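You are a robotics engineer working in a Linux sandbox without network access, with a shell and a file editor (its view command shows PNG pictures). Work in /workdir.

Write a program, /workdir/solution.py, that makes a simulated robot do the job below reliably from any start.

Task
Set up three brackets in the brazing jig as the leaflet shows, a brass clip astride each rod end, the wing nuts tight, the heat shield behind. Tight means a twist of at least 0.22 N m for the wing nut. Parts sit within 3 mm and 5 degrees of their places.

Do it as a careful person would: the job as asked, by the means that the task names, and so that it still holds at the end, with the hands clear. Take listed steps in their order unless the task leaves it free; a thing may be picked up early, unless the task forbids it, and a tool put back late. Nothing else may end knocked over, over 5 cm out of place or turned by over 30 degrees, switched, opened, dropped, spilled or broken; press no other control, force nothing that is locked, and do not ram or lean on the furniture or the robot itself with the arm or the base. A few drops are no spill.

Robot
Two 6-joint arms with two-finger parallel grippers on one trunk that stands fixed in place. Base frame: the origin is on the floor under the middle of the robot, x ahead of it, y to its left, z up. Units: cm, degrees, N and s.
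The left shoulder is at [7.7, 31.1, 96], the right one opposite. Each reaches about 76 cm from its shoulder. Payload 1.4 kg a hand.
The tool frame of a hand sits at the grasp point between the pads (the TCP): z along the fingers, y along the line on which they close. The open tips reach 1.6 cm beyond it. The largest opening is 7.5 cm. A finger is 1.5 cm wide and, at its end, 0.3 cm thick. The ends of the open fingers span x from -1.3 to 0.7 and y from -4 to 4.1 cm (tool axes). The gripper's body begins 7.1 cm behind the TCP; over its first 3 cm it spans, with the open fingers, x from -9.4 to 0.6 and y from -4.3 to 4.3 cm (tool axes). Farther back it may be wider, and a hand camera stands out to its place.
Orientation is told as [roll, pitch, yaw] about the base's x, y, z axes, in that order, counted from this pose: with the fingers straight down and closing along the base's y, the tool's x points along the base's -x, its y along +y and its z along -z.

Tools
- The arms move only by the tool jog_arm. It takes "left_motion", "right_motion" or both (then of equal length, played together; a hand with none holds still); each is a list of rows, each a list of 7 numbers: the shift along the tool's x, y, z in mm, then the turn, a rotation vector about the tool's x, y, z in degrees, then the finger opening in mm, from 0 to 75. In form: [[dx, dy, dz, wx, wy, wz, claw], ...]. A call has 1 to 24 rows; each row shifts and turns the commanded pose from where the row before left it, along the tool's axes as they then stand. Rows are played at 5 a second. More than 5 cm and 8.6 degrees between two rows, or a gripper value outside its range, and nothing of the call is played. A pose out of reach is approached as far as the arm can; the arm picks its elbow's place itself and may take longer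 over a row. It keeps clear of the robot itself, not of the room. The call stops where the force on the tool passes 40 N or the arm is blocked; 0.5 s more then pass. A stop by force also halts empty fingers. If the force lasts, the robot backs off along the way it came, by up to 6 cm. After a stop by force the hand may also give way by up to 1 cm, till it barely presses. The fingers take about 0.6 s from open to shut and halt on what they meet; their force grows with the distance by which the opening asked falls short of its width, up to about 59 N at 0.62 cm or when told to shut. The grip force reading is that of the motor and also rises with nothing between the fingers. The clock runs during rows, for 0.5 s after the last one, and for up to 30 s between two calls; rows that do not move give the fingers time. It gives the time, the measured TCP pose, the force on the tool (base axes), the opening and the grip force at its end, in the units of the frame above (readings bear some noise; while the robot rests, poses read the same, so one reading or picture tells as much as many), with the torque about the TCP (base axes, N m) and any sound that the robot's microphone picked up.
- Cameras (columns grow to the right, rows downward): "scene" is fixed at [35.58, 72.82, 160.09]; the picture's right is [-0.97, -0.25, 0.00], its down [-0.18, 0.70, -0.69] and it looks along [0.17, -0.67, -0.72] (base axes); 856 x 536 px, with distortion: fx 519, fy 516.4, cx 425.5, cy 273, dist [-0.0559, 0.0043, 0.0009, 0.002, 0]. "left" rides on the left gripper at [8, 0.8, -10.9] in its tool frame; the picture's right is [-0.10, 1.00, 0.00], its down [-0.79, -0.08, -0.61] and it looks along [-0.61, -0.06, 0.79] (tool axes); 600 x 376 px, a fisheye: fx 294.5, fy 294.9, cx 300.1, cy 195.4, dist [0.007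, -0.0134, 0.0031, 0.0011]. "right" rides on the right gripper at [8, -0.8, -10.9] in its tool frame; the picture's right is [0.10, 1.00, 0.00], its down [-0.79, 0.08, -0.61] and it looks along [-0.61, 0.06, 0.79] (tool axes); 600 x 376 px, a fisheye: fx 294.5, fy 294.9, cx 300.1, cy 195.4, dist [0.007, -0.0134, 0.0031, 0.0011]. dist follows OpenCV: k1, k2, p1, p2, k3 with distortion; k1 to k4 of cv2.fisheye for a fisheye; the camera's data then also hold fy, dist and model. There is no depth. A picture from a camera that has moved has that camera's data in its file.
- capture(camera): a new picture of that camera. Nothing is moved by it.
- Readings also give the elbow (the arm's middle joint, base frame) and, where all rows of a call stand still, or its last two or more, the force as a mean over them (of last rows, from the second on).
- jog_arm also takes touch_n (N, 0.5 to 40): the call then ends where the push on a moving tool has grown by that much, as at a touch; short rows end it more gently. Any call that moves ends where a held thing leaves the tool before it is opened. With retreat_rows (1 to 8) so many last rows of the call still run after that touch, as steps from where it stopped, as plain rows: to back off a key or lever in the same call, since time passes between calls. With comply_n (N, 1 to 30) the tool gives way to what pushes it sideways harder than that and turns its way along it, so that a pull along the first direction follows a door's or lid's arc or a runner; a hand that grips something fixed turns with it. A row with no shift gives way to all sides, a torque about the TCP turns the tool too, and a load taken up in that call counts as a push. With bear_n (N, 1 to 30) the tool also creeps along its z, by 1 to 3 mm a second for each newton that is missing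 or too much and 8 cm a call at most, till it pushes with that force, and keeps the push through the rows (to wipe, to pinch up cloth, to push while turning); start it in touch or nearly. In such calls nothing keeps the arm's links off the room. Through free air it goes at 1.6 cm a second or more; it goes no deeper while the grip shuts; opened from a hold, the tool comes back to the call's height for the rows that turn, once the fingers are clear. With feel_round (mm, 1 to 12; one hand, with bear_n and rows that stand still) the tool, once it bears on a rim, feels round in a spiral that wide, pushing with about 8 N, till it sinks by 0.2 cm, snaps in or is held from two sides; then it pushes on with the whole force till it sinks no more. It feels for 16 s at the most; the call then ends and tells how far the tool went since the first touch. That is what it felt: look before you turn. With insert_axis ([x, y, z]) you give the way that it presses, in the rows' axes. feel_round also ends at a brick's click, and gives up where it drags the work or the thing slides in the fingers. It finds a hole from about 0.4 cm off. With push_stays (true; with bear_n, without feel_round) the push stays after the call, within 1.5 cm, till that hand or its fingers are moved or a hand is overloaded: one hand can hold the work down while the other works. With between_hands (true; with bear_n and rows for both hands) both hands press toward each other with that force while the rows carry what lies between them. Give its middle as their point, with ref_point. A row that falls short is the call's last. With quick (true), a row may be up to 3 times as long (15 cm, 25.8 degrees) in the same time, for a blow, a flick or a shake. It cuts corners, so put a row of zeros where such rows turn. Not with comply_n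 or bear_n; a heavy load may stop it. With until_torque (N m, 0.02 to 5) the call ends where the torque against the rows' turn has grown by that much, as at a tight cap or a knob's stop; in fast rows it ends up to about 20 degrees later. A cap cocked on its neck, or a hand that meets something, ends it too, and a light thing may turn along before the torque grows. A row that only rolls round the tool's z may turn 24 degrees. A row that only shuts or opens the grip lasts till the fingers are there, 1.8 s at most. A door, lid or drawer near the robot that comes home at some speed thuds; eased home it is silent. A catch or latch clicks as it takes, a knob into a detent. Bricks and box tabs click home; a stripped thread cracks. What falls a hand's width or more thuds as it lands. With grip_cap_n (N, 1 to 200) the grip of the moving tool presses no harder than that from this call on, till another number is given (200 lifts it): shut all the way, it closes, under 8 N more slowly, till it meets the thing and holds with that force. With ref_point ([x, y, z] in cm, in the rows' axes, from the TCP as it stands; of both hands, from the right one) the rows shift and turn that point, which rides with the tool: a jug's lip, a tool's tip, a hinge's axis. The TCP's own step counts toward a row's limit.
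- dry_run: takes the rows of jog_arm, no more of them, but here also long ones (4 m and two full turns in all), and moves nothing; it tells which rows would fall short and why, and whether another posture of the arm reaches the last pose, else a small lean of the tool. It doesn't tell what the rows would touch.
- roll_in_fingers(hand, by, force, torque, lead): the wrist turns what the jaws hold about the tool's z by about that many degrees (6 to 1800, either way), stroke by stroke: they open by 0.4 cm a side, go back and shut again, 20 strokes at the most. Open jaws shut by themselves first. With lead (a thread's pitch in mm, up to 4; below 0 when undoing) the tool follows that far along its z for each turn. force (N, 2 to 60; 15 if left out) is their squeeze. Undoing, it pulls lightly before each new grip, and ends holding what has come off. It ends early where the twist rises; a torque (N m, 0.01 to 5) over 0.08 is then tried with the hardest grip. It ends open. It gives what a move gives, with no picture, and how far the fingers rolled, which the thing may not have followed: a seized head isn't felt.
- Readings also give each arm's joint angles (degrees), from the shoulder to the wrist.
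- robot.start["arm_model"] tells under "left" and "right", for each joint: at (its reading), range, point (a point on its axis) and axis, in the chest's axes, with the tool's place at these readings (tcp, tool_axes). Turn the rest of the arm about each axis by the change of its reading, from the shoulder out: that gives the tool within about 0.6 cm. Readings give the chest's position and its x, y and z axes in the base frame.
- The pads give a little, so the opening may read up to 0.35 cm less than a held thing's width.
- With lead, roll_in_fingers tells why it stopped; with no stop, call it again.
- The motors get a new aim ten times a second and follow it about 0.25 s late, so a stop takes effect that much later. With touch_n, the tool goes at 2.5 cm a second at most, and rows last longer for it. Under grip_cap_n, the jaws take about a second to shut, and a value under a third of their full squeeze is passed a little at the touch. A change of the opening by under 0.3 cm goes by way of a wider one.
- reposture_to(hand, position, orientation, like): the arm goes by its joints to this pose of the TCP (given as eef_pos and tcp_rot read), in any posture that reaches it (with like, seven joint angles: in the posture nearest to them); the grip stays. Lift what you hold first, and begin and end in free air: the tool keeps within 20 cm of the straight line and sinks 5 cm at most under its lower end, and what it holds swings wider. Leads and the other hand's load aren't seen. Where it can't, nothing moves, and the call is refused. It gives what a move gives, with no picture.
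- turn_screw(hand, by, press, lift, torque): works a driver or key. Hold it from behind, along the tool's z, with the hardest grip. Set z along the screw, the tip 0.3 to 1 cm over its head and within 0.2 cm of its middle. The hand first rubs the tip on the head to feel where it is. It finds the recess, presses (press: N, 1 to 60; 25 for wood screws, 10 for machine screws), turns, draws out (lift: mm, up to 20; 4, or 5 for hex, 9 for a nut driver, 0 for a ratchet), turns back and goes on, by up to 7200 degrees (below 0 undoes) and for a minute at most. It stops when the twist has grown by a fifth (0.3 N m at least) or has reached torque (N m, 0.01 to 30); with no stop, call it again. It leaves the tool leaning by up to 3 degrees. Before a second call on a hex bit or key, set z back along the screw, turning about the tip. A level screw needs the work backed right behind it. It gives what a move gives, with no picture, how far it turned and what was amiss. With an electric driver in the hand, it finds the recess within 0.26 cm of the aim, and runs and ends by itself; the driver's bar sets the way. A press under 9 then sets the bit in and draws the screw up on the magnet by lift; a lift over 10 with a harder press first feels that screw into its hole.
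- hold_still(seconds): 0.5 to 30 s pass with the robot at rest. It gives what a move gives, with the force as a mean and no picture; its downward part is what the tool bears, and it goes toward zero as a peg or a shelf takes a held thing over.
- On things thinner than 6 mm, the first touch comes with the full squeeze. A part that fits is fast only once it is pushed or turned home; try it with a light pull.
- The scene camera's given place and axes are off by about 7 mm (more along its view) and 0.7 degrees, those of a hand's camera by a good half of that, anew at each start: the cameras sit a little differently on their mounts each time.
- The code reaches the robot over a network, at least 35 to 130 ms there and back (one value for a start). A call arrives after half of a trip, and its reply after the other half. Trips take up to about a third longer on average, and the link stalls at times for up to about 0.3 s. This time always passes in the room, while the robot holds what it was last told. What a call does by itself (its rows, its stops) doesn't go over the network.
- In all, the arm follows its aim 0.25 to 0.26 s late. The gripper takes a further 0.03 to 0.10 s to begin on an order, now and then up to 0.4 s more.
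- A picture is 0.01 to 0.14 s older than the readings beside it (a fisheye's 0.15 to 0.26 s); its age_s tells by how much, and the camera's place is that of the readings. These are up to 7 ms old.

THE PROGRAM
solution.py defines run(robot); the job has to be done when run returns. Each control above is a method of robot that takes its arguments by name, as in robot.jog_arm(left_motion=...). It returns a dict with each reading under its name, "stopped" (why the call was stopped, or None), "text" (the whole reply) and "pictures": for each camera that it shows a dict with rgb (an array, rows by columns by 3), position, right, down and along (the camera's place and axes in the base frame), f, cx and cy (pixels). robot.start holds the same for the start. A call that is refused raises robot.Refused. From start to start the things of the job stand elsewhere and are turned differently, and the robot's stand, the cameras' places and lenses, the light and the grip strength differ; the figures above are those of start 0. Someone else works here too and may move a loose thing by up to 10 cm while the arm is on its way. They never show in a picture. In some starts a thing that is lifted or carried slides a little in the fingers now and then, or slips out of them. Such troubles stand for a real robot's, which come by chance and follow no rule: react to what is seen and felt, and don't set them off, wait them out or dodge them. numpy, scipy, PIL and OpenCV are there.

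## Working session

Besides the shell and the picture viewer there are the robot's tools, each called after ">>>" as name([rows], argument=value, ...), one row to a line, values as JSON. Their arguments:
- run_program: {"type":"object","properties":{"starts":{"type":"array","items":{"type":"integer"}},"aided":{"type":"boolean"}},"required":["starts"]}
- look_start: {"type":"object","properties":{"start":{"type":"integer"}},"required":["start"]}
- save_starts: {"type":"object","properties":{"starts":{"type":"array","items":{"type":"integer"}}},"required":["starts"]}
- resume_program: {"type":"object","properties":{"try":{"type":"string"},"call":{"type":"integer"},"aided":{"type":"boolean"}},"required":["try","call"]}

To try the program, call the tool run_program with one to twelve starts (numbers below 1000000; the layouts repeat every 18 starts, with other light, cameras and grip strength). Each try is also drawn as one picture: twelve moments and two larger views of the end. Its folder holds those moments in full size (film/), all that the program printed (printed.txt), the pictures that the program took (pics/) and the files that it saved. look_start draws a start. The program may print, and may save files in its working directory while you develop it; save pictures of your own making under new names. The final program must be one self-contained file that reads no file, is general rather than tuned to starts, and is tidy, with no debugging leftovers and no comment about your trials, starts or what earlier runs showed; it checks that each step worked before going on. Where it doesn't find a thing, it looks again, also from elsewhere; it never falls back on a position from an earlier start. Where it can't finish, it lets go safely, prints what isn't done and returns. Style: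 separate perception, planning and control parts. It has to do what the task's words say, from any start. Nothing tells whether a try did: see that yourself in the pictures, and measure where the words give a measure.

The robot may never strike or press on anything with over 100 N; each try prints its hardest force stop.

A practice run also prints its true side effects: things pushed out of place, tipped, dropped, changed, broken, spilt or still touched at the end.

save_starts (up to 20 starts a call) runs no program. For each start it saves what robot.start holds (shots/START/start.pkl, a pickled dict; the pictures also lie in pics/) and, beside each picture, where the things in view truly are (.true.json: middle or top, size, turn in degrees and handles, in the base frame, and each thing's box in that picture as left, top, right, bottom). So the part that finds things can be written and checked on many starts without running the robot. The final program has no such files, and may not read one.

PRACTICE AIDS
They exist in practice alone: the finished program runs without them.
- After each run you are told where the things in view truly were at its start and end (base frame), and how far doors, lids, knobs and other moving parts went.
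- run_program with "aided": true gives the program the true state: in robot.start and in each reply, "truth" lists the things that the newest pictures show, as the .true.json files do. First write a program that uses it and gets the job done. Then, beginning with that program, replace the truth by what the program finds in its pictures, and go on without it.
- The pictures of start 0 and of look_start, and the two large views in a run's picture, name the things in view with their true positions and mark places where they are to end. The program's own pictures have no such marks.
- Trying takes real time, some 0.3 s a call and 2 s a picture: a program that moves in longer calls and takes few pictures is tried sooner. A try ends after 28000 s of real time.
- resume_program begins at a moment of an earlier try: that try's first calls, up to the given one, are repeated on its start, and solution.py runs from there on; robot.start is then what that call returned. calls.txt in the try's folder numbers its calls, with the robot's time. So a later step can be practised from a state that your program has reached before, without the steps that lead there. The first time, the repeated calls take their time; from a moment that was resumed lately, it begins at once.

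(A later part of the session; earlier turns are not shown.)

```bash
cd /workdir; cat src/e_world.py
```

```text
# =============================================================================
# Perception: the things on the table
# =============================================================================

class Terrain:
    """The height of the highest body over each spot of the table."""

    CELL = 0.1
    FIRST, COUNT = np.array([100, -800]), np.array([900, 1600])

    def __init__(self, bodies, below=None):
        self.heights = np.full(self.COUNT, TABLE, np.float32) if below is None else below.heights.copy()
        for shape, where in bodies:
            for cells, _, top in shape.columns(where, self.CELL):
                index = self.index(cells)
                self.heights[index] = np.maximum(self.heights[index], top)
        self._widened = {0: self.heights}

    def index(self, cells):
        return tuple(np.moveaxis(np.clip(cells - self.FIRST, 0, self.COUNT - 1), -1, 0))

    def at(self, points, margin=0.0):
        """The greatest height within a margin of each point."""
        cells = round(margin / self.CELL)
        if cells not in self._widened:
            disc = cv2.getStructuringElement(cv2.MORPH_ELLIPSE if cells < 6 else cv2.MORPH_RECT, (2 * cells + 1,) * 2)
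            self._widened[cells] = cv2.dilate(self.heights, disc)
        return self._widened[cells][self.index(np.rint(points[..., :2] / self.CELL).astype(int))]

    def rest(self, shape, where):
        """The pose in which a body comes to lie when it is let down from a pose."""
        for _ in range(3):
            points, middle = shape.underside(where, 0.1 if shape.radius < 4 else 0.2), carry(where, shape.middle)
            arms = np.c_[np.ones(len(points)), points[:, :2] - middle[:2]]
            lift, along_x, along_y = linprog((1, 0, 0), -arms, points[:, 2] - self.at(points),
                                             bounds=[(None, None), (-0.2, 0.2), (-0.2, 0.2)]).x
            lean = step_pose(np.r_[0, 0, 0, np.degrees([along_y, -along_x, 0])])[:3, :3]
            where = shifted(turned(where, lean, middle), lift * Z)
            if math.hypot(along_x, along_y) < 0.02:
                break
        return where


def reddish(colours):
    red, green, blue = np.moveaxis(colours, -1, 0)
    return (red > 1.9 * green) & (red > 1.9 * blue) & (red > 30)


def like_poses(kind, where):
    """The poses in which a part sits just as well."""
    step = 10 if kind == "nut" else KINDS[kind][1]
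    return [where @ flat_pose(0, 0, 0, yaw) for yaw in range(0, 360, step)]


def attitudes_of(kind):
    """All ways in which a part can lie, also those that look the same."""
    return [attitude @ rot(Z, yaw) for attitude in KINDS[kind][2] for yaw in range(0, 360, KINDS[kind][1])]


def alike(kind, a, b, shift, turn):
    """Whether two poses of a part differ by less than a shift and a turn."""
    near = np.linalg.norm(carry(a, SHAPES[kind].middle) - carry(b, SHAPES[kind].middle)) < shift
    return near and any(angle_between(a @ flat_pose(0, 0, 0, yaw), b) < turn for yaw in range(0, 360, KINDS[kind][1]))


def lying_spread(where, shift, turn):
    """Covariance, in its own axes, of a part that may be shifted and turned on what it lies on."""
    to_own = adjoint(pose(turn=where[:3, :3].T))
    return to_own @ spread_of((shift, shift, 0.08), (1.5, 1.5, turn)) @ to_own.T


class View:
    """A picture and the hand whose camera took it."""

    def __init__(self, data, hand):
        self.picture, self.camera, self.hand = Picture(data), hand.camera, hand

    def hand_bodies(self):
        return hand_bodies(self.hand.tool.pose, self.hand.opening)

    def pixels(self, points):
        """Where points of the base frame show, and whether they are in the picture."""
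        ahead = carry(inverse(self.camera.pose), points)
        pixels = self.picture.pixels(ahead)
        return pixels, self.picture.covers(pixels) & (ahead[..., 2] > 1)

    def range_to(self, point):
        return float(np.linalg.norm(self.camera.pose[:3, 3] - point))


class World:
    """Everything that has been found, kept up to date from pictures."""

    def __init__(self, start):
        self.belief = Belief()
        self.floor = Frame(self.belief, None, np.eye(4), spread_of(0, 0))
        self.hands = {side: Hand(self.belief, self.floor, side, start) for side in SHOULDERS}
        self.things = []

    def all(self, *kinds):
        return [thing for thing in self.things if thing.kind in kinds]

    @property
    def jig(self):
        return self.all("jig")[0]

    def add(self, kind, where, spread, parent=None):
        parent = parent or self.floor
        self.things.append(Thing(self.belief, parent, kind, inverse(parent.pose) @ where, spread))
        return self.things[-1]

    def terrain(self, without=()):
        lying = [thing for thing in self.things if thing not in without and not self.is_held(thing)]
        return Terrain([thing.body for thing in lying])

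    def loose(self, kind):
        return [thing for thing in self.all(kind) if thing.seat is None]

    def is_held(self, thing):
        return any(thing.parent is hand.tool for hand in self.hands.values())

    def take_hold(self, hand, thing, square=None):
        """The fingers have closed on a part; square is the tool's pose on it if both pads lie flat."""
        tool = hand.tool
        thing.seat = None
        thing.attach(tool)
        thing.loosen(spread_of((0.04, 0.4, 0.04), (6.0, 0.7, 6.0)), tool.pose)
        if square is not None:
            held = turned(thing.pose, rot(Z, yaw_of(tool.pose @ inverse(thing.pose @ square))), thing.centre)
            thing.local = inverse(tool.pose) @ held
            thing.pin(tool.pose @ inverse(square), spread_of((5.0, 0.02, 5.0), (0.3, 30.0, 0.3)), tool, tool.pose)

    def let_go(self, thing, parent):
        thing.attach(parent)
        thing.loosen(spread_of(0.08, 1.0), pose(thing.centre))

    def lose(self, thing):
        """A part is no longer where it was thought to be."""
        thing.attach(self.floor)
        self.things.remove(thing)

    def slide(self, board, motion, grip):
        """A board, and what lies on it, has been moved along the table by a hand that held it at a pose."""
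        for thing in self.things:
            local = carry(inverse(board.pose), thing.centre)
            if thing is not board and (np.abs(local[:2]) < (16, 12)).all():
                thing.attach(board)
        shift = carry(motion, grip[:3, 3]) - grip[:3, 3]
        board.local = shifted(turned(board.pose, rot(Z, yaw_of(motion)), grip[:3, 3]), shift * (1, 1, 0))
        board.loosen(spread_of((0.3, 0.3, 0.0), (0.0, 0.0, 2.0)), pose(grip[:3, 3]))

    # ---- following what is known ----

    def screens(self, view, centre, radius, without=()):
        """The bodies that may hide something in a ball from a camera."""
        eye = view.camera.pose[:3, 3]
        ray, found = unit(centre - eye), view.hand_bodies()
        for thing in self.things:
            offset = thing.centre - eye
            along = np.clip(offset @ ray, 0, view.range_to(centre))
            if thing not in without and np.linalg.norm(offset - along * ray) < radius + thing.shape.radius:
                found.append(thing.body)
        return found

    def fit(self, view, where, bodies, spread, without=(), guesses=3, possible=None):
        """Fit bodies that belong to a pose, given the covariance of that pose against the camera."""
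        shape, first = bodies[0]
        screens = self.screens(view, carry(first, shape.middle), shape.radius, without)
        back = inverse(where)
        return best_fit(view.picture, back @ view.camera.pose, [(s, back @ w) for s, w in bodies],
                        [(s, back @ w) for s, w in screens], spread, guesses, possible)

    def take_fit(self, view, frame, where, fit):
        seen = inverse(view.camera.pose) @ where @ fit.motion @ fit.anchor
        self.belief.learn(frame, fit.anchor, view.camera, seen, fit.information, fit.pull)

    def match(self, view, thing, extra=0.0):
        """The fit of a thing in a view, given some more doubt than the belief has. What is held stays between the pads."""
        def possible(motion):
            return not self.is_held(thing) or pad_inset(carry(thing.local @ motion, thing.shape.samples[0])).max() > -0.1

        return self.fit(view, thing.pose, [thing.body], thing.spread(view.camera) + extra, [thing], 5, possible)

    def follow(self, view, thing, enough=0.45):
        """Correct the belief by where a view shows a thing. Gives the fit, or None if it is out of view."""
        fit = self.match(view, thing)
        if fit is not None and fit.merit > enough:
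            self.take_fit(view, thing, thing.pose, fit)
        return fit

    def follow_widely(self, view, thing, doubt, axes=None):
        """As follow, but a thing may also have moved by a further doubt, given about some axes."""
        to_own = np.eye(6) if axes is None else adjoint(inverse(thing.pose) @ axes)
        fit, wider = (self.match(view, thing, extra) for extra in (0.0, to_own @ doubt @ to_own.T))
        if wider and wider.merit > 0.5 and (fit is None or wider.outweighs(fit, 0.06 if fit.merit < 0.65 else 0.14)):
            note("wider", thing.kind, fit and fit.merit, wider.merit, pose_step(wider.motion))
            thing.loosen(doubt, axes)
            fit = wider
        if fit is not None and fit.merit > 0.45:
            self.take_fit(view, thing, thing.pose, fit)
        return fit

    def choose(self, view, thing, poses, doubt):
        """Find a part in one of some poses on the jig, or else near where it was thought to be. Tells if it was seen."""
        play, found = spread_of(*PLAY[thing.kind]), []
        for where in poses:
            to_own = adjoint(inverse(where) @ self.jig.pose)
            blur = to_own @ self.jig.spread(view.camera) @ to_own.T
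            found.append((self.fit(view, where, [(thing.shape, where)], play + blur, [thing], 2), where))
        fit, where = max(found, key=lambda pair: pair[0].evidence if pair[0] else 0.0)
        free = self.match(view, thing, doubt)
        note("choose", thing.kind, fit and fit.merit, free and free.merit, fit and free and (free.evidence - fit.evidence) / fit.outline.size)
        if fit and fit.merit > 0.5 and not (free and free.outweighs(fit, 0.14)):
            thing.attach(self.jig)
            thing.restart(where, play)
        elif free and free.merit > 0.55:
            thing.loosen(doubt)
            fit, where = free, thing.pose
        else:
            return False
        self.take_fit(view, thing, where, fit)
        return True

    def sits(self, view, thing, seat):
        """Whether a view shows a part on a seat of the jig's frame."""
        def nearest():
            return min(like_poses(thing.kind, self.jig.pose @ seat), key=lambda where: angle_between(where, thing.pose))

        seen = self.choose(view, thing, [nearest()], spread_of(0.3, 4.0))
        note("sits", thing.kind, pose_step(inverse(nearest()) @ thing.pose))
        return seen and alike(thing.kind, thing.pose, nearest(), *((0.5, 9.0) if thing.kind == "nut" else (0.24, 4.2)))

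    def follow_fingers(self, view):
        """Correct the camera's place on the hand by where it sees the fingers."""
        tool = view.hand.tool
        held = [(thing.shape, thing.local) for thing in self.things if thing.parent is tool]
        *fingers, palm = hand_bodies(np.eye(4), view.hand.opening)
        fit = best_fit(view.picture, view.camera.local, fingers, held + [palm], tool.spread(view.camera), 5)
        if fit is not None and fit.merit > 0.4:
            self.take_fit(view, tool, tool.pose, fit)
        return fit and fit.merit

    def follow_fixtures(self, view):
        """Correct the belief by the jig and the boards that are near. A load may have bent the arm further than usual."""
        tool = view.hand.tool
        fixtures = sorted(self.all("jig", "sheet board", "rod board"), key=lambda thing: view.range_to(thing.centre))
        for thing in fixtures:
            fit = self.match(view, thing) if view.range_to(thing.centre) < 55 else None
            if fit is not None and thing is fixtures[0] and fit.outline.size > 40:
                to_own = adjoint(inverse(thing.pose) @ tool.pose)
                wider = self.match(view, thing, to_own @ Hand.BEND @ to_own.T)
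                note("fix", thing.kind, fit.merit, wider and wider.merit)
                if wider and wider.outweighs(fit, 0.04):
                    tool.loosen(Hand.BEND)
                    fit = wider
            if fit is not None and fit.merit > 0.55:
                self.take_fit(view, thing, thing.pose, fit)

    def follow_parts(self, view):
        """Correct the loose parts that a view shows, and forget those that are plainly not there."""
        for thing in self.all("sheet", "rod", "clip", "strap", "nut"):
            if thing.seat is None and not self.is_held(thing) and view.range_to(thing.centre) < 40:
                fit = self.follow(view, thing, 0.5)
                if fit is not None and fit.outline.share > 0.7:
                    thing.merits.append(fit.merit)
                    if fit.merit < 0.42:
                        self.lose(thing)

    # ---- finding what is not known ----

    def find_fixture(self, view, kind, height, xs, ys, yaws):
        """Find the jig or a board anywhere in a region of the table."""
        def bodies(where):
            return [(SHAPES[kind], where)] + [(SHAPES["shield"], where @ IN_HOLDERS)] * (kind == "sheet board")

        tile, best, found = 12.0, [], []
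        shifts = grid((tile / 2, tile / 2, 0), 0.5)
        screens = [thing.body for thing in self.things] + view.hand_bodies()
        for x, y, yaw in itertools.product(np.arange(*xs, tile) + tile / 2, np.arange(*ys, tile) + tile / 2, yaws):
            where = flat_pose(x, y, height, yaw)
            outline = Outline(view.picture, view.camera.pose, bodies(where), screens)
            if outline.size > 30:
                scores = outline.match(shifts, 2.0)
                best.append((scores.max(), shifted(where, shifts[scores.argmax()])))
        for _, where in sorted(best, key=lambda pair: -pair[0])[:6]:
            spread = spread_of((0.5, 0.5, 0.02), (0.05, 0.05, 1.5)) + self.blur_at(view, where)
            fit = self.fit(view, where, bodies(where), spread)
            if fit is not None and fit.merit > 0.55 and fit.outline.share > 0.4:
                found.append((fit, where))
        if found:
            fit, where = max(found, key=lambda pair: pair[0].merit)
            thing = self.add(kind, where, spread_of((3.0, 3.0, 0.02), (0.05, 0.05, 5.0 if len(yaws) > 1 else 0.3)))
            self.take_fit(view, thing, where, fit)
            if kind == "sheet board":
                self.add("shield", thing.pose @ IN_HOLDERS, spread_of((0.05, 0.5, 0.02), (0.1, 0.5, 0.3)), thing)
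        return bool(found)

    def blur_at(self, view, where):
        """How unsure it is where a camera shows a pose of the base frame."""
        back = adjoint(inverse(where))
        return back @ self.floor.spread(view.camera) @ back.T

    def candidates(self, view, kind, terrain, middle, spans, attitudes):
        """Poses in a region at which a part of a kind matches the picture's edges best."""
        shape, found = SHAPES[kind], []
        tile = min(5.0, 2 * max(spans))
        tiles = grid((*np.maximum(np.array(spans) - tile / 2, 0), 0), tile) + (*middle[:2], 0)
        for spot in tiles:
            spot[2] = terrain.at(spot)
            cell = view.range_to(spot) / view.picture.focal[0]
            blur = 1.0 if shape.radius < 12 * cell else 2.0
            shifts = grid((tile / 2, tile / 2, 0), max(1.2 * blur * cell, shape.radius / 20))
            tops = spot + shifts
            tops[:, 2] = terrain.at(tops) + min(shape.middle[2], 0.7)
            pixels, shown = view.pixels(tops)
            shown &= tops[:, 0] > self.jig.pose[0, 3] + TABLE_EDGE
            if kind == "strap":
                shown &= reddish(view.picture.sample(cv2.dilate(view.picture.colours, None), pixels[None])[0])
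            if not shown.any():
                continue
            shifts = shifts[shown]
            for index, attitude in enumerate(attitudes):
                period = KINDS[kind][1] if index == 0 else 360
                for yaw in np.arange(0, period, np.clip(60 / shape.radius, 6, 20)):
                    where = pose(turn=rot(Z, yaw) @ attitude)
                    feet = carry(where, [*shape.samples[0][::max(1, len(shape.samples[0]) // 40)], shape.middle])
                    where[:3, 3] = spot - (*carry(where, shape.middle)[:2], feet[:, 2].min())
                    outline = Outline(view.picture, view.camera.pose, [(shape, where)])
                    if outline.size > 4:
                        feet = feet + where[:3, 3] + shifts[:, None] * (1, 1, 0)
                        shifts[:, 2] = (terrain.at(feet) - feet[..., 2]).max(1)
                        scores = outline.match(shifts, blur, 40)
                        found.append((scores.max(), index, shifted(where, shifts[scores.argmax()])))
        return sorted(found, key=lambda row: -row[0])

    def unexplained(self, view, without=()):
        """A view with the edges of the fingers and of all known things wiped out."""
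        *fingers, palm = view.hand_bodies()
        bodies = [thing.body for thing in self.things if thing not in without] + fingers
        rest = copy.copy(view)
        rest.picture = view.picture.without(Outline(view.picture, view.camera.pose, bodies, [palm]).strokes)
        return rest

    def sightings(self, view, kind, middle, spans, attitudes, without=()):
        """Fits of parts of a kind in a region that no known thing explains, the best first, with their poses."""
        shape, terrain, rest = SHAPES[kind], self.terrain(without), self.unexplained(view, without)
        found, tried = [], []
        for _, _, where in self.candidates(rest, kind, terrain, middle, spans, attitudes):
            rivals = [other for other in tried if alike(kind, where, other, shape.radius, 181)]
            if len(rivals) < (4 if max(spans) > 1 else 7) and not any(alike(kind, where, other, 0.4 * shape.radius, 30) for other in rivals):
                tried.append(where)
            if len(tried) == 16:
                break
        for where in tried:
            where = terrain.rest(shape, where)
            fit = self.fit(rest, where, [(shape, where)], lying_spread(where, 0.3, 20 / math.sqrt(shape.radius)), without, 2)
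            if fit is not None and fit.outline.share > 0.4:
                found.append((fit, where))
        return sorted(found, key=lambda pair: -pair[0].evidence)

    def discover(self, view, kind, middle, spans, attitudes):
        """Add the parts of a kind that a view plainly shows in a region."""
        added, taken = [], [other.centre for other in self.all(kind)]
        for fit, where in self.sightings(view, kind, middle, spans, attitudes):
            centre = carry(where @ fit.motion, SHAPES[kind].middle)
            if fit.merit > 0.58 and all(np.linalg.norm(other - centre) > SHAPES[kind].radius for other in taken):
                taken.append(centre)
                if fit.outline.share > 0.7:
                    added.append(self.add(kind, where, lying_spread(where, 3.0, 20.0)))
                    self.take_fit(view, added[-1], where, fit)
                    added[-1].merits.append(fit.merit)
        return added

    def reconsider(self, view, thing):
        """Check from near by whether a loose part lies otherwise than was thought; forget it if it is gone."""
        kind = thing.kind
        if kind == "shield":
            return self.follow(view, thing, 0.6) is not None
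        fit = self.follow_widely(view, thing, lying_spread(thing.pose, 0.3, 4.0))
        merit = fit.merit if fit else 0.0
        if merit < 0.6 or (not thing.revised and (merit < 0.75 or kind == "clip")):
            thing.revised = True
            attitudes = KINDS[kind][2] if merit < 0.6 or tilt_of(thing.pose) > 45 else [UPRIGHT]
            for other, where in self.sightings(view, kind, thing.centre, (0.5, 0.5), attitudes, [thing])[:1]:
                note("other", kind, merit, other.merit, angle_between(where, thing.pose))
                if other.merit > 0.58 and (fit is None or other.outweighs(fit, 0.03)):
                    turn = min((flat_pose(0, 0, 0, yaw) for yaw in range(0, 360, KINDS[kind][1])),
                               key=lambda turn: angle_between(where @ turn, thing.pose))
                    thing.restart(where, lying_spread(where, 3.0, 20.0))
                    self.take_fit(view, thing, where, other)
                    thing.turn_axes(turn)
                    merit = other.merit
        if merit <= 0.5:
            self.lose(thing)
        return merit > 0.5
```

```bash
cd /workdir; cat src/f_planning.py
```

```text
# =============================================================================
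# Planning: where the parts belong, how to hold them and which way to go
# =============================================================================

def seats(kind):
    """The places of a kind of part in the jig's frame, the farthest from its board first."""
    if kind == "shield":
        return [flat_pose(FORK_X, 0, 0)]
    spots = {"sheet": [(-6.19, -0.07, 0.77)], "rod": [(-0.11, 0, 0.98)], "strap": [(0, 0, 1.19)], "nut": [(0, 0, 2.57)],
             "clip": [(-5.0, -2.42, 0.98), (-5.0, 2.42, 0.98)]}[kind]
    stations = STATIONS[::-1] if kind in ("sheet", "clip") else STATIONS
    return [flat_pose(x, station + y, z) for station in stations for x, y, z in spots]


STATION_NAMES = dict(zip(("the left bracket", "the middle bracket", "the right bracket"), STATIONS))


def station_of(seat):
    return min(STATION_NAMES, key=lambda name: abs(STATION_NAMES[name] - seat[1, 3]))


def landing(kind, index):
    """Where a part is put down: a nut on the start of its thread, a strap turned against the drag of its nut."""
    return seats(kind)[index] @ flat_pose(0, 0, THREAD * (kind == "nut"), 1.5 * (kind == "strap"))


# Two opposite faces of a part: their normal, distance, extent along the part and in height, how far
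# above the part's bottom the finger tips may end, and what is lost by choosing them.
Pinch = collections.namedtuple("Pinch", "axis width along heights depths cost")
PINCHES = {
    "sheet": [Pinch(X, 4.82, (-3.1, 4.9), (0, 0.2), (-0.45, 0.02), 0)],
    "rod": [Pinch(Y, 5.44, (-5.8, 3.1), (0.25, 0.35), (-0.35, 0.05), 0)],
    "clip": [Pinch(Y, 1.0, (-0.6, 0.6), (0, 0.7), (0.12,), 0), Pinch(X, 1.2, (-0.5, 0.5), (0, 0.82), (0.12,), 1.0)],
    "strap": [Pinch(Y, 6.38, (-1, 1), (0, 1.38), (0.25,), 0),
              Pinch(X, 2.0, (-3.19, 3.19), (0.39, 1.38), (0.25, 0.6), 0.3)],
    "nut": [Pinch(Y, 1.7, (-0.02, 0.02), (0, 1.03), (0.15,), 0), Pinch(X, 3.82, (-0.19, 0.19), (1.19, 1.76), (0.7,), 1.5)],
}
SPARE = 0.55
Grasp = collections.namedtuple("Grasp", "tool width cost")


def hand_points():
    """Points on a finger, and on the palm and the camera with its stalk."""
    edges = FINGERS[1].samples[0]
    cells = np.round(edges / np.where(edges[:, 2:] > 0.3, 0.28, 0.9)).astype(int)
    finger = np.r_[FINGERS[1].pieces[0][3], edges[np.unique(cells, axis=0, return_index=True)[1]]]
    palm = np.r_[box(np.linspace(-9.4, 0.9, 6), np.linspace(-4.6, 4.6, 5), (-6.8,)), box((-9.4, 0.9), (-6, 0, 6), (-10, -14))]
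    camera = np.array([8.6, 0.0, -11.7]) + grid((1, 1, 1), 1) * (1.1, 1.9, 1.1) @ rot(Y, 38)
    return finger, np.r_[palm, camera, box((2, 4, 6), (0,), (-11.5,)), box((-7.5, -1.3), (-3.2, 3.2), (-17, -20))]


FINGER_POINTS, BODY_POINTS = hand_points()


def finger_points(openings):
    """Points on both fingers for one opening or many."""
    points = FINGER_POINTS + np.asarray(openings)[..., None, None] / 2 * Y
    return np.concatenate([points, points * (1, -1, 1)], -2)


def carry_all(tools, points):
    return points @ tools[:, :3, :3].transpose(0, 2, 1) + tools[:, None, :3, 3]


def grasps_of(kind, up=Z):
    """Ways to hold a part that lies with the given direction of its own frame up."""
    shape, found = SHAPES[kind], []
    for pinch, sign in itertools.product(PINCHES[kind], (1, -1)):
        if abs(pinch.axis @ up) > 0.3:
            continue
        upward = unit(up - pinch.axis * (pinch.axis @ up))
        axes = np.array([np.cross(sign * pinch.axis, upward), sign * pinch.axis, upward]).T
        spans = box(np.linspace(*pinch.along, 2 + round(np.ptp(pinch.along) / 0.08)), (0,), np.linspace(*pinch.heights, 9))
        face = (spans[:, :1] * (X + Y - pinch.axis) + spans[:, 2:] * Z) @ axes
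        bottom, middle = (shape.corners @ upward).min(), shape.middle @ axes[:, 0]
        ahead = np.arange(face[:, 0].min() - 0.6, face[:, 0].max() + 0.6, 0.1)
        for tilt, depth in itertools.product(range(-20, 56, 5), pinch.depths):
            pad = PAD @ leaning(0, tilt).T
            lowest = pad[pad[:, 2].argmin()]
            places = box(ahead, (0,), (bottom + depth,)) - lowest
            cover = np.clip(pad_inset((face - places[:, None]) @ leaning(0, tilt)) / 0.25, 0, 1) + 1e-9
            centre = cover @ face / cover.sum(1)[:, None]
            width = np.sqrt((cover * ((face - centre[:, None]) ** 2).sum(2)).sum(1) / cover.sum(1))
            firm = np.minimum(width, 0.45) * cover.max(1) + 1e-6
            costs = pinch.cost + (0.15 + 0.07 * np.abs(centre[:, 0] - middle)) / firm + 0.3 * ((tilt - 25) / 30) ** 2
            bins = np.round((centre[:, 0] - middle) / 1.2)
            for index in (np.where(bins == which, costs, np.inf).argmin() for which in np.unique(bins)):
                if costs[index] < 8:
                    found.append(Grasp(pose(axes @ places[index], axes @ leaning(0, tilt)), pinch.width, costs[index]))
    return found


def opening_for(width):
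    return np.minimum(np.asarray(width) + 2 * SPARE, 7.5)


def tool_costs(hand, terrain, tools, widths, openings):
    """How awkward each tool pose is for an arm that comes from above; infinite where it cannot be."""
    room = hand.readings_for(tools)[1]
    costs = np.full(len(tools), np.inf)
    near = np.flatnonzero((room > 2) & (tools[:, 2, 2] < -0.5))
    for rows in np.array_split(near, 1 + len(near) // 2000):
        above = tools[rows].copy()
        above[:, 2, 3] += 2.5
        spare = np.minimum(room[rows], hand.readings_for(above)[1] + 2)
        body = carry_all(tools[rows], BODY_POINTS)
        clear = (body[..., 2] - terrain.at(body, 1.2)).min(1)
        good = (spare > 2) & (clear > 0.4) & (body[..., 0].min(1) > NEAREST)
        rows, spare, clear = rows[good], spare[good], clear[good]
        fingers = carry_all(tools[rows], np.concatenate([finger_points(widths[rows]), finger_points(openings[rows])], 1))
        tight, loose = ((fingers[..., 2] - terrain.at(fingers, margin)).min(1) for margin in (0.1, 0.4))
        costs[rows] = np.where(tight < 0, np.inf, 2.0 * (loose < 0) + 4.0 * np.maximum(1 - spare / 14, 0) ** 2
                               + np.maximum(1.4 - clear, 0))
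    return costs


def slants(kind):
    """Turns (about the upright, then about the hand's way ahead) by which a hand may be off square at a part."""
    skews, rolls = {"sheet": ((10, 20, 30), ()), "strap": ((15, 30, 42), (12,))}.get(kind, ((), ()))
    return list(itertools.product([0, *skews, *-np.array(skews)], [0, *rolls, *-np.array(rolls)]))


def slanted(tool, skew, roll):
    pivot = carry(tool, PAD[0])
    return turned(turned(tool, rot(unit(np.cross(tool[:3, 1], Z)), roll), pivot), rot(Z, skew), pivot)


Leg = collections.namedtuple("Leg", "side grasp tool opening goal cost")


class Carrier:
    """Finds how to bring a part to its seat, if need be by way of other spots and the other arm."""

    LEG_COST = 6.0
    FIRST_TWIST = 80

    def __init__(self, world, thing):
        self.world, self.thing = world, thing
        self.terrain = world.terrain(without=[thing])

    def rests(self):
        """Poses in which the part can be put down meanwhile, upright or the way it lies."""
        world, thing, kind = self.world, self.thing, self.thing.kind
        if kind in ("sheet", "rod"):
            taken = [other.seat for other in world.all(kind)]
            return [world.jig.pose @ seat for index, seat in enumerate(seats(kind)) if index not in taken]
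        spots = [carry(world.jig.pose, box((-1.5, 1.5), (-5.75, 5.75, -15.3, 15.3), (0,)))]
        spots += [carry(board.pose, box((-9, -5, -1, 3), (-8, 0, 8), (0,))) for board in world.all("sheet board", "rod board")]
        lying = max(attitudes_of(kind), key=lambda attitude: attitude[2] @ thing.pose[2, :3])
        found = []
        for attitude in [UPRIGHT] + [lying] * bool(tilt_of(lying) > 45):
            corners = thing.shape.corners @ attitude.T
            low, high = corners.min(0), corners.max(0)
            footprint = box(*np.linspace(low - 0.5, high + 0.5, 9).T[:2], (0,))
            for spot, yaw in itertools.product(np.concatenate(spots), range(0, 360, 20)):
                ground = flat_pose(*spot, yaw)
                if np.abs(self.terrain.at(carry(ground, footprint), 0.3) - spot[2]).max() < 0.15:
                    found.append(ground @ pose(-low[2] * Z, attitude))
        return found

    def costs(self, hand, goals, rests, grasps):
        """For each pose of the part and each grasp, the cost of the hand being there; a nut must also be twisted."""
        tools = np.array(goals + rests)[:, None] @ np.array([grasp.tool for grasp in grasps])
        widths = np.tile([grasp.width for grasp in grasps], len(tools))
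        costs = tool_costs(hand, self.terrain, tools.reshape(-1, 4, 4), widths, opening_for(widths)).reshape(len(tools), -1)
        if self.thing.kind == "nut":
            turns = [np.roll(costs[:len(goals)], step, 0) for step in range(self.FIRST_TWIST // 10 + 1)]
            costs[:len(goals)] = np.max(turns, 0)
        return costs

    def pick_costs(self, hand, grasps):
        """For each grasp the cost of taking the part as it lies, with the tool's pose and opening for that."""
        thing, options = self.thing, []
        widths = np.array([grasp.width for grasp in grasps])
        level = np.array([abs(thing.pose[2, :3] @ grasp.tool[:3, 1]) < 0.3 for grasp in grasps])
        for skew, roll in slants(thing.kind):
            tools = np.array([slanted(thing.pose @ grasp.tool, skew, roll) for grasp in grasps])
            spans = widths / math.cos(math.radians(skew)) + (1 + 2 * (thing.kind == "strap")) * abs(math.tan(math.radians(skew)))
            costs = tool_costs(hand, self.terrain, tools, widths, opening_for(spans))
            costs += (skew != 0) + (skew / 15) ** 2 + abs(roll) / 4
            options.append((np.where(level & (spans < 7.2), costs, np.inf), tools, opening_for(spans)))
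        costs, tools, openings = (np.array(column) for column in zip(*options))
        best = costs.argmin(0), np.arange(len(grasps))
        return costs[best], tools[best], openings[best]

    def plan(self, seat, relays):
        """The first leg of the cheapest way to a seat, or None. A part that is held stays in that grasp."""
        thing, hands = self.thing, self.world.hands
        grasps = grasps_of(thing.kind)
        if tilt_of(thing.pose) > 15:
            grasps = grasps + grasps_of(thing.kind, thing.pose[2, :3])
        goals, rests = like_poses(thing.kind, seat), self.rests() if relays else []
        poses, to_go = goals + rests, np.r_[np.zeros(len(goals)), np.full(len(rests), np.inf)]
        own = np.array([grasp.cost for grasp in grasps]) + self.LEG_COST
        there = np.array([self.costs(hand, goals, rests, grasps) for hand in hands.values()])
        for _ in range(2):
            onward = (there + to_go[:, None]).min(1) + own
            to_go = np.minimum(to_go, (there + onward[:, None]).min((0, 2)))
        legs = []
        for (side, hand), costs in zip(hands.items(), there):
            if thing.parent is hand.tool:
                grasp = Grasp(inverse(thing.local), hand.opening, 0.0)
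                totals = self.costs(hand, goals, rests, [grasp])[:, 0] + to_go + self.LEG_COST
                legs.append(Leg(side, grasp, hand.tool.pose, hand.opening, poses[totals.argmin()], totals.min()))
            elif not self.world.is_held(thing):
                picks, tools, openings = self.pick_costs(hand, grasps)
                totals = costs + to_go[:, None] + own + picks
                goal, grasp = np.unravel_index(totals.argmin(), totals.shape)
                legs.append(Leg(side, grasps[grasp], tools[grasp], openings[grasp], poses[goal], totals.min()))
        best = min(legs, key=lambda leg: leg.cost)
        return best if np.isfinite(best.cost) else None

    def straight(self, seat):
        """The leg that goes straight to a seat, unless that is awkward."""
        leg = self.plan(seat, False)
        return leg if leg is not None and leg.cost < 2 * self.LEG_COST else None

    def best(self, seat):
        """The first leg of a good way to a seat."""
        return self.straight(seat) or self.plan(seat, True)


def next_leg(world, kind, seat):
    """The loose part that best goes to a seat, with its first leg; None if there is no way for any.

    What lies on the jig goes first, and what is in doubt or has failed goes last.
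    """
    def rank(thing):
        return thing.centre[2] < JIG_TOP, thing.failures // 2, thing.merit < 0.58

    for _, group in itertools.groupby(sorted(world.loose(kind), key=rank), rank):
        carriers = [Carrier(world, thing) for thing in group]
        for relays in (False, True):
            legs = [(carrier.thing, carrier.best(seat) if relays else carrier.straight(seat)) for carrier in carriers]
            legs = [(thing, leg) for thing, leg in legs if leg is not None]
            if legs:
                return min(legs, key=lambda pair: pair[1].cost + pair[0].centre[0] * (0.4 if kind == "sheet" else 0.02))
    return None


Sweep = collections.namedtuple("Sweep", "side tilt first last")
NUT_OPENING = 6.0


def nut_grip(foot, azimuth, tilt):
    """The tool's pose when it holds a nut by the hub; foot is the middle of the nut's underside."""
    axes, slope = leaning(azimuth, tilt), math.tan(math.radians(tilt))
    return pose(foot + 0.45 * Z - min(0.25 * (1 / slope - slope), 0.6) * rot(Z, azimuth) @ X - axes @ PAD[0], axes)


def best_sweep(world, nut, foot):
    """The arm, its tilt and the azimuths between which it can turn a nut clockwise farthest."""
    terrain, azimuths, found = world.terrain([nut]), np.arange(150, -151, -5), []
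    for (side, hand), tilt in itertools.product(world.hands.items(), range(15, 60, 5)):
        tools = np.array([nut_grip(foot, azimuth, tilt) for azimuth in azimuths])
        costs = tool_costs(hand, terrain, tools, np.full(len(tools), 1.7), np.full(len(tools), NUT_OPENING))
        room = np.minimum(hand.readings_for(tools)[1], 20) * np.isfinite(costs)
        for first, count in itertools.product(range(len(tools)), range(13, 30)):
            least = room[first:first + count].min()
            if first + count <= len(tools) and least > 3:
                merit = 2.5 * count - 30 * (count < 22) - tilt / 2 + least
                found.append((merit, Sweep(side, tilt, azimuths[first], azimuths[first + count - 1])))
    return max(found)[1] if found else None


HANDLE_OPENING = 5.0
SQUARE_REACH = 55.5


def board_shift(world, board, ahead):
    """How far to draw the sheet board for a square grip on what lies some way ahead of its middle.

    The middle stays well on the table.
    """
    nearest = max(SQUARE_REACH - ahead, world.jig.pose[0, 3] + TABLE_EDGE + 4.5)
    return min(nearest - board.pose[0, 3], 0.0) * X


def board_grip(world, board, shift):
    """The tool's pose, in the board's frame, on a free pedestal by which the left arm can shift the board."""
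    hand, terrain, found = world.hands["left"], world.terrain(), []
    for x, y, azimuth, tilt in itertools.product(PEDESTALS, (3.6, 5.0, 6.5), (90, -90), range(-10, 40, 10)):
        axes = leaning(azimuth, tilt)
        pad = PAD @ axes.T
        grip = pose((x, y, 0.2) - pad[pad[:, 2].argmin()], axes)
        tools = np.array([shifted(board.pose @ grip, share * shift) for share in (0, 0.5, 1)])
        cost = tool_costs(hand, terrain, tools[:1], np.array([3.4]), np.array([HANDLE_OPENING]))[0]
        room, body = hand.readings_for(tools)[1].min(), carry_all(tools, BODY_POINTS)
        if np.isfinite(cost) and room > 4 and (body[..., 2] - terrain.at(body, 1.2)).min() > 0.4:
            found.append((cost + abs(tilt) / 15 + y / 3 - min(room, 20) / 5 - x / 10, grip))
    return min(found, key=lambda pair: pair[0])[1] if found else None


SHIELD_TOP = 7.6
SHIELD_END = 11.5
# By its lean, where the middle of the shield's underside comes to rest in the forks: ahead of its seat and above it.
FORK_RESTS = np.array([(0, 0, 0), (5, 0.09, 0.05), (10, 0.1, 1.08), (20, 0.13, 1.61), (30, 0.19, 1.84), (45, 0.48, 2.09)])


def shield_grip(along, slant, side):
    """The tool's pose in the shield's frame when it holds the top edge."""
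    axes = rot(X, slant) @ leaning(90 * side, 0)
    pad = PAD @ axes.T
    return pose((0, along, SHIELD_TOP - 1.8) - pad[pad[:, 2].argmin()] * (0, 1, 1), axes)


def leaned(where, lean, height=0.0):
    """A pose with its top turned toward the robot, about a point at some height of its own."""
    return turned(where, rot(where[:3, 1], -lean), carry(where, height * Z))


def in_forks(lean):
    """The shield's pose on the jig when it has been let down into the forks at a lean."""
    ahead, height = (np.interp(lean, FORK_RESTS[:, 0], column) for column in FORK_RESTS.T[1:])
    return leaned(flat_pose(FORK_X + ahead, 0, height), lean)


def one_end_in_forks(lean, end):
    """As in_forks, but only one end is down, and the other is still above the wall of its fork."""
    level = in_forks(lean)
    lift = 2.5 - carry(level, SHAPES["shield"].corners)[:, 2].min()
    return turned(level, rot(X, -end * math.degrees(lift / (2 * SHIELD_END))), carry(level, end * SHIELD_END * Y))


def near_tip(tool, opening):
    """The corner of the near finger's tip that touches a shield in front of it."""
    tips = carry(tool, PAD[:2] - math.copysign(opening / 2, tool[0, 1]) * Y)
    return tips[tips[:, 0].argmax()]


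def righting_tool(grip, lean, opening):
    """The tool's pose on the jig when the tip of the near finger has pushed the shield upright."""
    tool = pose((0, grip[1, 3], 0), rot(Y, -lean) @ grip[:3, :3])
    return shifted(tool, (np.array([FORK_X - 0.45, 0, 6.0]) - near_tip(tool, opening)) * (1, 0, 1))


ShieldPlan = collections.namedtuple("ShieldPlan", "side grip first_lean lean last_lean")
RIGHTING_OPENING = 3.3


def plan_shield(world, shield):
    """A grip on the shield, and the leans with which the hand can take it, set it in the forks and right it."""
    jig, terrain, found = world.jig.pose, world.terrain([shield]), []

    def least_lean(hand, leans, tool_at):
        tools = np.array([[shifted(tool_at(lean), height * Z) for height in (0, 2)] for lean in leans])
        body = carry_all(tools[:, 0], BODY_POINTS)
        good = (hand.readings_for(tools)[1].min(1) > 2.5) & ((body[..., 2] - terrain.at(body, 1.2)).min(1) > 0.4)
        return leans[good.argmax()] if good.any() else np.inf

    for (side, hand), along, slant, flip in itertools.product(world.hands.items(), (0, 4, -4, 8, -8), range(-30, 31, 15), (1, -1)):
        grip = shield_grip(along, slant, flip)
        first = least_lean(hand, range(0, 9, 2), lambda lean: leaned(shield.pose, lean, SHIELD_TOP - 1) @ grip)
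        lean = least_lean(hand, [0, 2, 4, *range(12, 49, 2)], lambda lean: jig @ in_forks(lean) @ grip)
        last = least_lean(hand, range(min(lean, 48), 61, 2), lambda lean: jig @ righting_tool(grip, lean, RIGHTING_OPENING))
        cost = lean + 15 * (lean > 4) + last / 2 + 4 * max(first - 4, first / 4) + 1.2 * abs(along) + abs(slant) / 10
        found.append((cost, ShieldPlan(side, grip, first, lean, last)))
    cost, plan = min(found, key=lambda pair: pair[0])
    return plan if np.isfinite(cost) else None


def viewpoint(hand, terrain, target, near, turn=0.0, level=0.0):
    """A tool pose, not lower than a level, from which the camera sees a spot steeply and from about some way off."""
    mount, offset = hand.camera.local, target - hand.base.pose[:3, 3]
    tools, costs = [], []
    for swing, tilt, off in itertools.product((0, -20, 20, -40, 40), range(-10, 55, 5), (10, 20)):
        axes = leaning(math.degrees(math.atan2(offset[1], offset[0])) + swing, tilt)
        ray = axes @ mount[:3, :3] @ rot(X, off) @ Z
        for way in near + np.arange(0, 25, 2.0):
            tools.append(pose(target - way * ray - axes @ mount[:3, 3], axes))
            costs.append(way / near / math.sqrt(max(-ray[2], 0.1)) + abs(swing - turn) / 60 - off / 50)
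    tools = np.array(tools)
    points = carry_all(tools, np.r_[finger_points(7.5), BODY_POINTS])
    clear = (points[..., 2] - np.maximum(terrain.at(points, 2.5) + 2.5, level)).min(1) > 0
    good = clear & (hand.readings_for(tools)[1] > 5) & (points[..., 0].min(1) > NEAREST + 3)
    return tools[np.where(good, costs, np.inf).argmin()] if good.any() else None


def raised(hand, joints, level):
    """Joint angles that hold the tool straight above its place at a height, or drawn in if that is too far."""
    tool = hand.tool_at(joints)
    rise = level - tool[2, 3]
    inward = unit((hand.base.pose[:3, 3] - tool[:3, 3]) * (1, 1, 0))
    for draw in (0, 0.15, 0.3, 0.5, 0.8) if rise > 0 else ():
        found, room = hand.readings_for(shifted(tool, rise * (Z + draw * inward)))
        if room > 0:
            return found
    return joints - (0, max(rise, 0) * 1.3, 0, 0, 0, 0)


def route(hand, terrain, start, goal, points):
    """Two poses of the arm between which it can swing from above one place to above another."""
    heights = [hand.tool_at(joints)[2, 3] for joints in (start, goal)]
    for level in np.arange(min(heights), 125, 2.5):
        first, last = (raised(hand, joints, level) for joints in (start, goal))
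        count = 2 + round(np.abs(last - first).max() / 3)
        swept = carry_all(np.array([hand.tool_at(joints) for joints in np.linspace(first, last, count)]), points)
        if (swept[..., 2] - terrain.at(swept, 2.5)).min() > 2.0:
            break
    return first, last
```

```bash
cd /workdir; cat src/g_control.py
```

```text
# =============================================================================
# Control: moving an arm by its joints, and looking
# =============================================================================

class Trouble(Exception):
    """A step did not work, and the arm is free to try again."""


class Arm:
    """Drives one arm. Its aim is kept as joint angles, since friction makes each joint trail on its own.

    A joint rests short of its aim by its lag, so the aim is led in the sense in which the joint is to move.
    """

    LAG = np.array([0.06, 0.25, 0.12, 0.68, 0.58, 0.65])
    STIFFNESS = np.array([80.0, 80.0, 80.0, 10.0, 10.0, 10.0])
    PARKED = np.array([15.0, -25.0, 100.0, 75.0, 0.0, 0.0])
    FAST, BRISK, SLOW, GENTLE = 1.0, 0.5, 0.2, 0.07

    def __init__(self, robot, world, side):
        self.robot, self.world, self.side = robot, world, side
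        self.hand = world.hands[side]
        self.aim, self.claw, self.reply = None, 7.5, None
        self.lead = np.zeros(6)
        self.parked = False

    @property
    def readings(self):
        return self.hand.joints.readings

    @property
    def tool(self):
        return self.hand.tool.pose

    @property
    def held(self):
        return next((thing for thing in self.world.things if thing.parent is self.hand.tool), None)

    def give(self, joints, point, force):
        """How far the aim has to lie beyond some joint angles for a point of the tool frame to exert a force."""
        twists = joint_twists(joints)
        levers = np.degrees(twists[:3]) + np.cross(twists[3:].T, carry(tool_pose(joints), point)).T
        return np.degrees(force @ levers / 100 / self.STIFFNESS)

    def bearing(self, joints, force):
        """As give, for a force upward on the held part or else at the finger tips."""
        held = self.held
        return self.give(joints, carry(held.local, held.shape.middle) if held else PAD[0], force * Z)

    def call(self, name, **arguments):
        try:
            self.reply = getattr(self.robot, name)(**arguments)
        except self.robot.Refused as refusal:
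            raise Trouble(f"the {self.side} arm refused a move: {refusal}")
        for hand in self.world.hands.values():
            hand.take(self.reply)

    def stopped_by(self, words):
        return words in (self.reply["stopped"] or "")

    def check_grip(self):
        held = self.held
        if held and (self.hand.opening < self.claw + 0.08 or self.stopped_by("left the tool")):
            self.world.lose(held)
            raise Trouble(f"a {held.kind} slipped out of the fingers")

    def reposture(self, joints):
        """Go straight to some joint angles; this also tells what the aim is."""
        tool = tool_pose(joints)
        angles = Rotation.from_matrix(tool[:3, :3] @ DOWN.T).as_euler("xyz", degrees=True)
        self.call("reposture_to", hand=self.side, position=(tool[:3, 3] + SHOULDERS[self.side]).tolist(),
                  orientation=angles.tolist())
        self.aim = np.array(joints, float)

    def play(self, aims, claw=None, **options):
        """Play one row for each aim, or more if it is far. Tells whether all were played."""
        self.claw = self.claw if claw is None else float(np.clip(claw, 0, 7.5))
        self.parked = False
        aims = np.clip(aims, JOINT_LIMITS[0] + 1, JOINT_LIMITS[1] - 1)
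        tools, longest = [tool_pose(self.aim)], 2.9 if options.get("quick") else 0.97
        for a, b in zip([self.aim, *aims], aims):
            pace = max(distance(tool_pose(a), tool_pose(b)) / 5.0, angle_between(tool_pose(a), tool_pose(b)) / 8.6)
            count = math.ceil(1.3 * pace / longest) if pace > longest else 1
            tools += [tool_pose(aim) for aim in np.linspace(a, b, count + 1)[1:]]
        rows = [[*(pose_step(inverse(a) @ b) * (10, 10, 10, 1, 1, 1)).tolist(), 10 * self.claw]
                for a, b in zip(tools, tools[1:])]
        for first in range(0, len(rows), 24):
            self.call("jog_arm", **{self.side + "_motion": rows[first:first + 24]}, **options)
            played = not self.reply["stopped"] and "short by" not in self.reply["text"]
            if not played:
                break
        self.aim = aims[-1] if played else self.readings.copy()
        self.check_grip()
        return played

    def glide(self, legs, claw=None):
        """Pass through (readings, speed) legs, easing in and out."""
        aims, last, weight = [self.aim], self.readings, WEIGHTS[self.held.kind] if self.held else 0.0
        for goal, speed in legs:
            share = np.clip((goal - last) / 1.0, -1, 1)
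            self.lead = share * self.LAG + (1 - np.abs(share)) * self.lead
            tools = [tool_pose(last + (goal - last) * share) for share in np.linspace(0, 1, 7)]
            pace = max(max(distance(a, b) / 4.2, angle_between(a, b) / 7.4) for a, b in zip(tools, tools[1:]))
            count = max(1, math.ceil(6 * pace / speed))
            way = [last + (goal - last) * k / count for k in range(len(aims) > 1, count + 1)]
            aims += [joints + self.lead + self.bearing(joints, weight) for joints in way]
            last = goal
        ease = 4 if max(speed for _, speed in legs) > self.SLOW else 2
        aims = np.array([aims[0]] * (ease - 1) + aims + [aims[-1]] * (ease - 1))
        return self.play([aims[k:k + ease].mean(0) for k in range(1, len(aims) - ease + 1)], claw)

    def line(self, start, tool, speed):
        """Legs that take the tool straight from where some readings have it to a pose."""
        first = self.hand.tool_at(start)
        count = math.ceil(max(distance(first, tool) / 4.0, 1))
        return [(self.hand.readings_for(between(first, tool, (k + 1) / count))[0], speed) for k in range(count)]

    def reach(self, tool, speed=SLOW, claw=None):
        return self.glide(self.line(self.readings, tool, speed), claw)

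    def rise(self, height, claw=None):
        return self.reach(self.hand.tool_at(raised(self.hand, self.readings, self.tool[2, 3] + height)), claw=claw)

    def swing(self, tools, claw=None, press=0.0, **options):
        """Set the fingers, then pass through tool poses, one in each row, pressing down with some force."""
        way = [self.readings] + [self.hand.readings_for(tool)[0] for tool in tools]
        aims = [b + np.clip(b - a, -1, 1) * self.LAG + self.bearing(b, -press) for a, b in zip(way, way[1:])]
        return self.play([self.aim] * (claw is not None) + aims, claw, **options)

    def bear_on(self, where, pushes):
        """Bring the held part slowly to a pose at which some of its points exert forces."""
        held = self.held
        joints = self.hand.readings_for(where @ inverse(held.local))[0]
        aim = joints + self.bearing(joints, WEIGHTS[held.kind])
        aim += sum(self.give(joints, carry(held.local, point), force) for point, force in pushes)
        return self.play([*np.linspace(self.aim, aim, 9)[1:], aim, aim])

    def creep(self, shift):
        """Move the aim by a small step, whatever the tool touches."""
        first, count = self.hand.tool_at(self.aim), 1 + math.ceil(np.linalg.norm(shift) / 0.4)
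        return self.play([self.hand.readings_for(shifted(first, shift * (k + 1) / count))[0] for k in range(count)])

    def relax(self):
        """Stop pressing."""
        return self.play([self.readings.copy()])

    def sink(self, miss, entry, tolerance, press=0.8):
        """Go down in steps till miss(), the way that is left to a goal, has no depth; tell how far the aim has run ahead.

        It goes on below the height entry over the goal only when it is in line to within a tolerance.
        Where it is held up it presses by the joints, since a lower aim alone would also push outward.
        """
        pressed, blocked = 0.0, False
        for step in range(16):
            way = miss()
            height, aside = -way[2], np.linalg.norm(way[:2])
            room = height - entry
            if height < 0.06 or pressed > press:
                break
            if blocked:
                drop = 0.3
            elif room < -0.25:
                drop = min(height + 0.03, 0.7)
            elif aside < tolerance + 0.015 * step and room < 0.6:
                drop = min(height, max(room, 0) + 0.45)
            else:
                drop = np.clip(room - 0.25, 0.0, 0.8)
            if blocked:
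                played = self.play([self.aim + self.bearing(self.readings, -0.5)] * 2)
            else:
                played = self.creep(np.r_[0.6 * way[:2], -drop])
            if not played:
                break
            sunk = height + miss()[2]
            pressed += drop - sunk
            blocked = drop > 0.25 and sunk < 0.45 * drop and height - sunk < entry + 0.3
            note("sink", -miss(), pressed)
        return pressed

    def drag(self, shift):
        """Move what the fingers hold along the table, with as much force as that takes."""
        start, length, ahead = self.tool, np.linalg.norm(shift), unit(shift)
        gone, step, pull = 0.0, 1.0, 1.5
        for _ in range(25):
            goal = min(gone + step, length)
            joints = self.hand.readings_for(shifted(start, goal * ahead))[0]
            if not self.play(list(np.linspace(self.aim, joints + self.give(joints, PAD[0], pull * ahead), 5)[1:])):
                break
            before, gone = gone, (self.tool - start)[:3, 3] @ ahead
            step, pull = np.clip(1.0 + gone - before, 1.0, 3.0), pull + 1.1 * (goal - gone)
            note("drag", gone, pull, pose_step(inverse(start) @ self.tool))
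            if gone > length - 0.4 or pull > 15:
                break
        self.relax()

    def travel(self, tool, claw=None):
        """Rise, swing over everything and come down to a pose."""
        hand, goal, held = self.hand, self.hand.readings_for(tool)[0], self.held
        points = np.r_[finger_points(hand.opening), finger_points(claw or hand.opening), BODY_POINTS]
        if held:
            points = np.r_[points, carry(held.local, held.shape.samples[0][::5])]
        for _ in range(2):
            if np.abs(self.aim - self.readings).max() > 3.0:
                note("resync", self.aim - self.readings)
                self.reposture(self.readings + self.bearing(self.readings, 0.5))
            first, last = route(hand, self.world.terrain(), self.readings, goal, points)
            legs = self.line(self.readings, hand.tool_at(first), self.BRISK) + [(last, self.FAST)]
            if self.glide(legs + self.line(last, tool, self.BRISK), claw):
                if distance(self.tool, tool) > 2.5:
                    note("resync", pose_step(inverse(tool) @ self.tool))
                    self.reposture(goal)
                return
            self.rise(5.0)
        raise Trouble(f"the {self.side} arm is blocked")

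    def park(self):
        """Go up and back, out of the other arm's way."""
        joints = self.PARKED * (1 if self.side == "left" else -1, 1, 1, 1, 1, 1)
        if not self.parked:
            if self.aim is not None:
                self.travel(self.hand.tool_at(joints))
            self.reposture(joints)
        self.parked = True

    def set_claw(self, claw):
        return self.play([self.aim] * 2, claw)

    def view(self):
        """Come to rest and take a picture."""
        self.call("hold_still", seconds=0.5)
        self.check_grip()
        return View(self.robot.capture(camera=self.side)["pictures"][self.side], self.hand)
```

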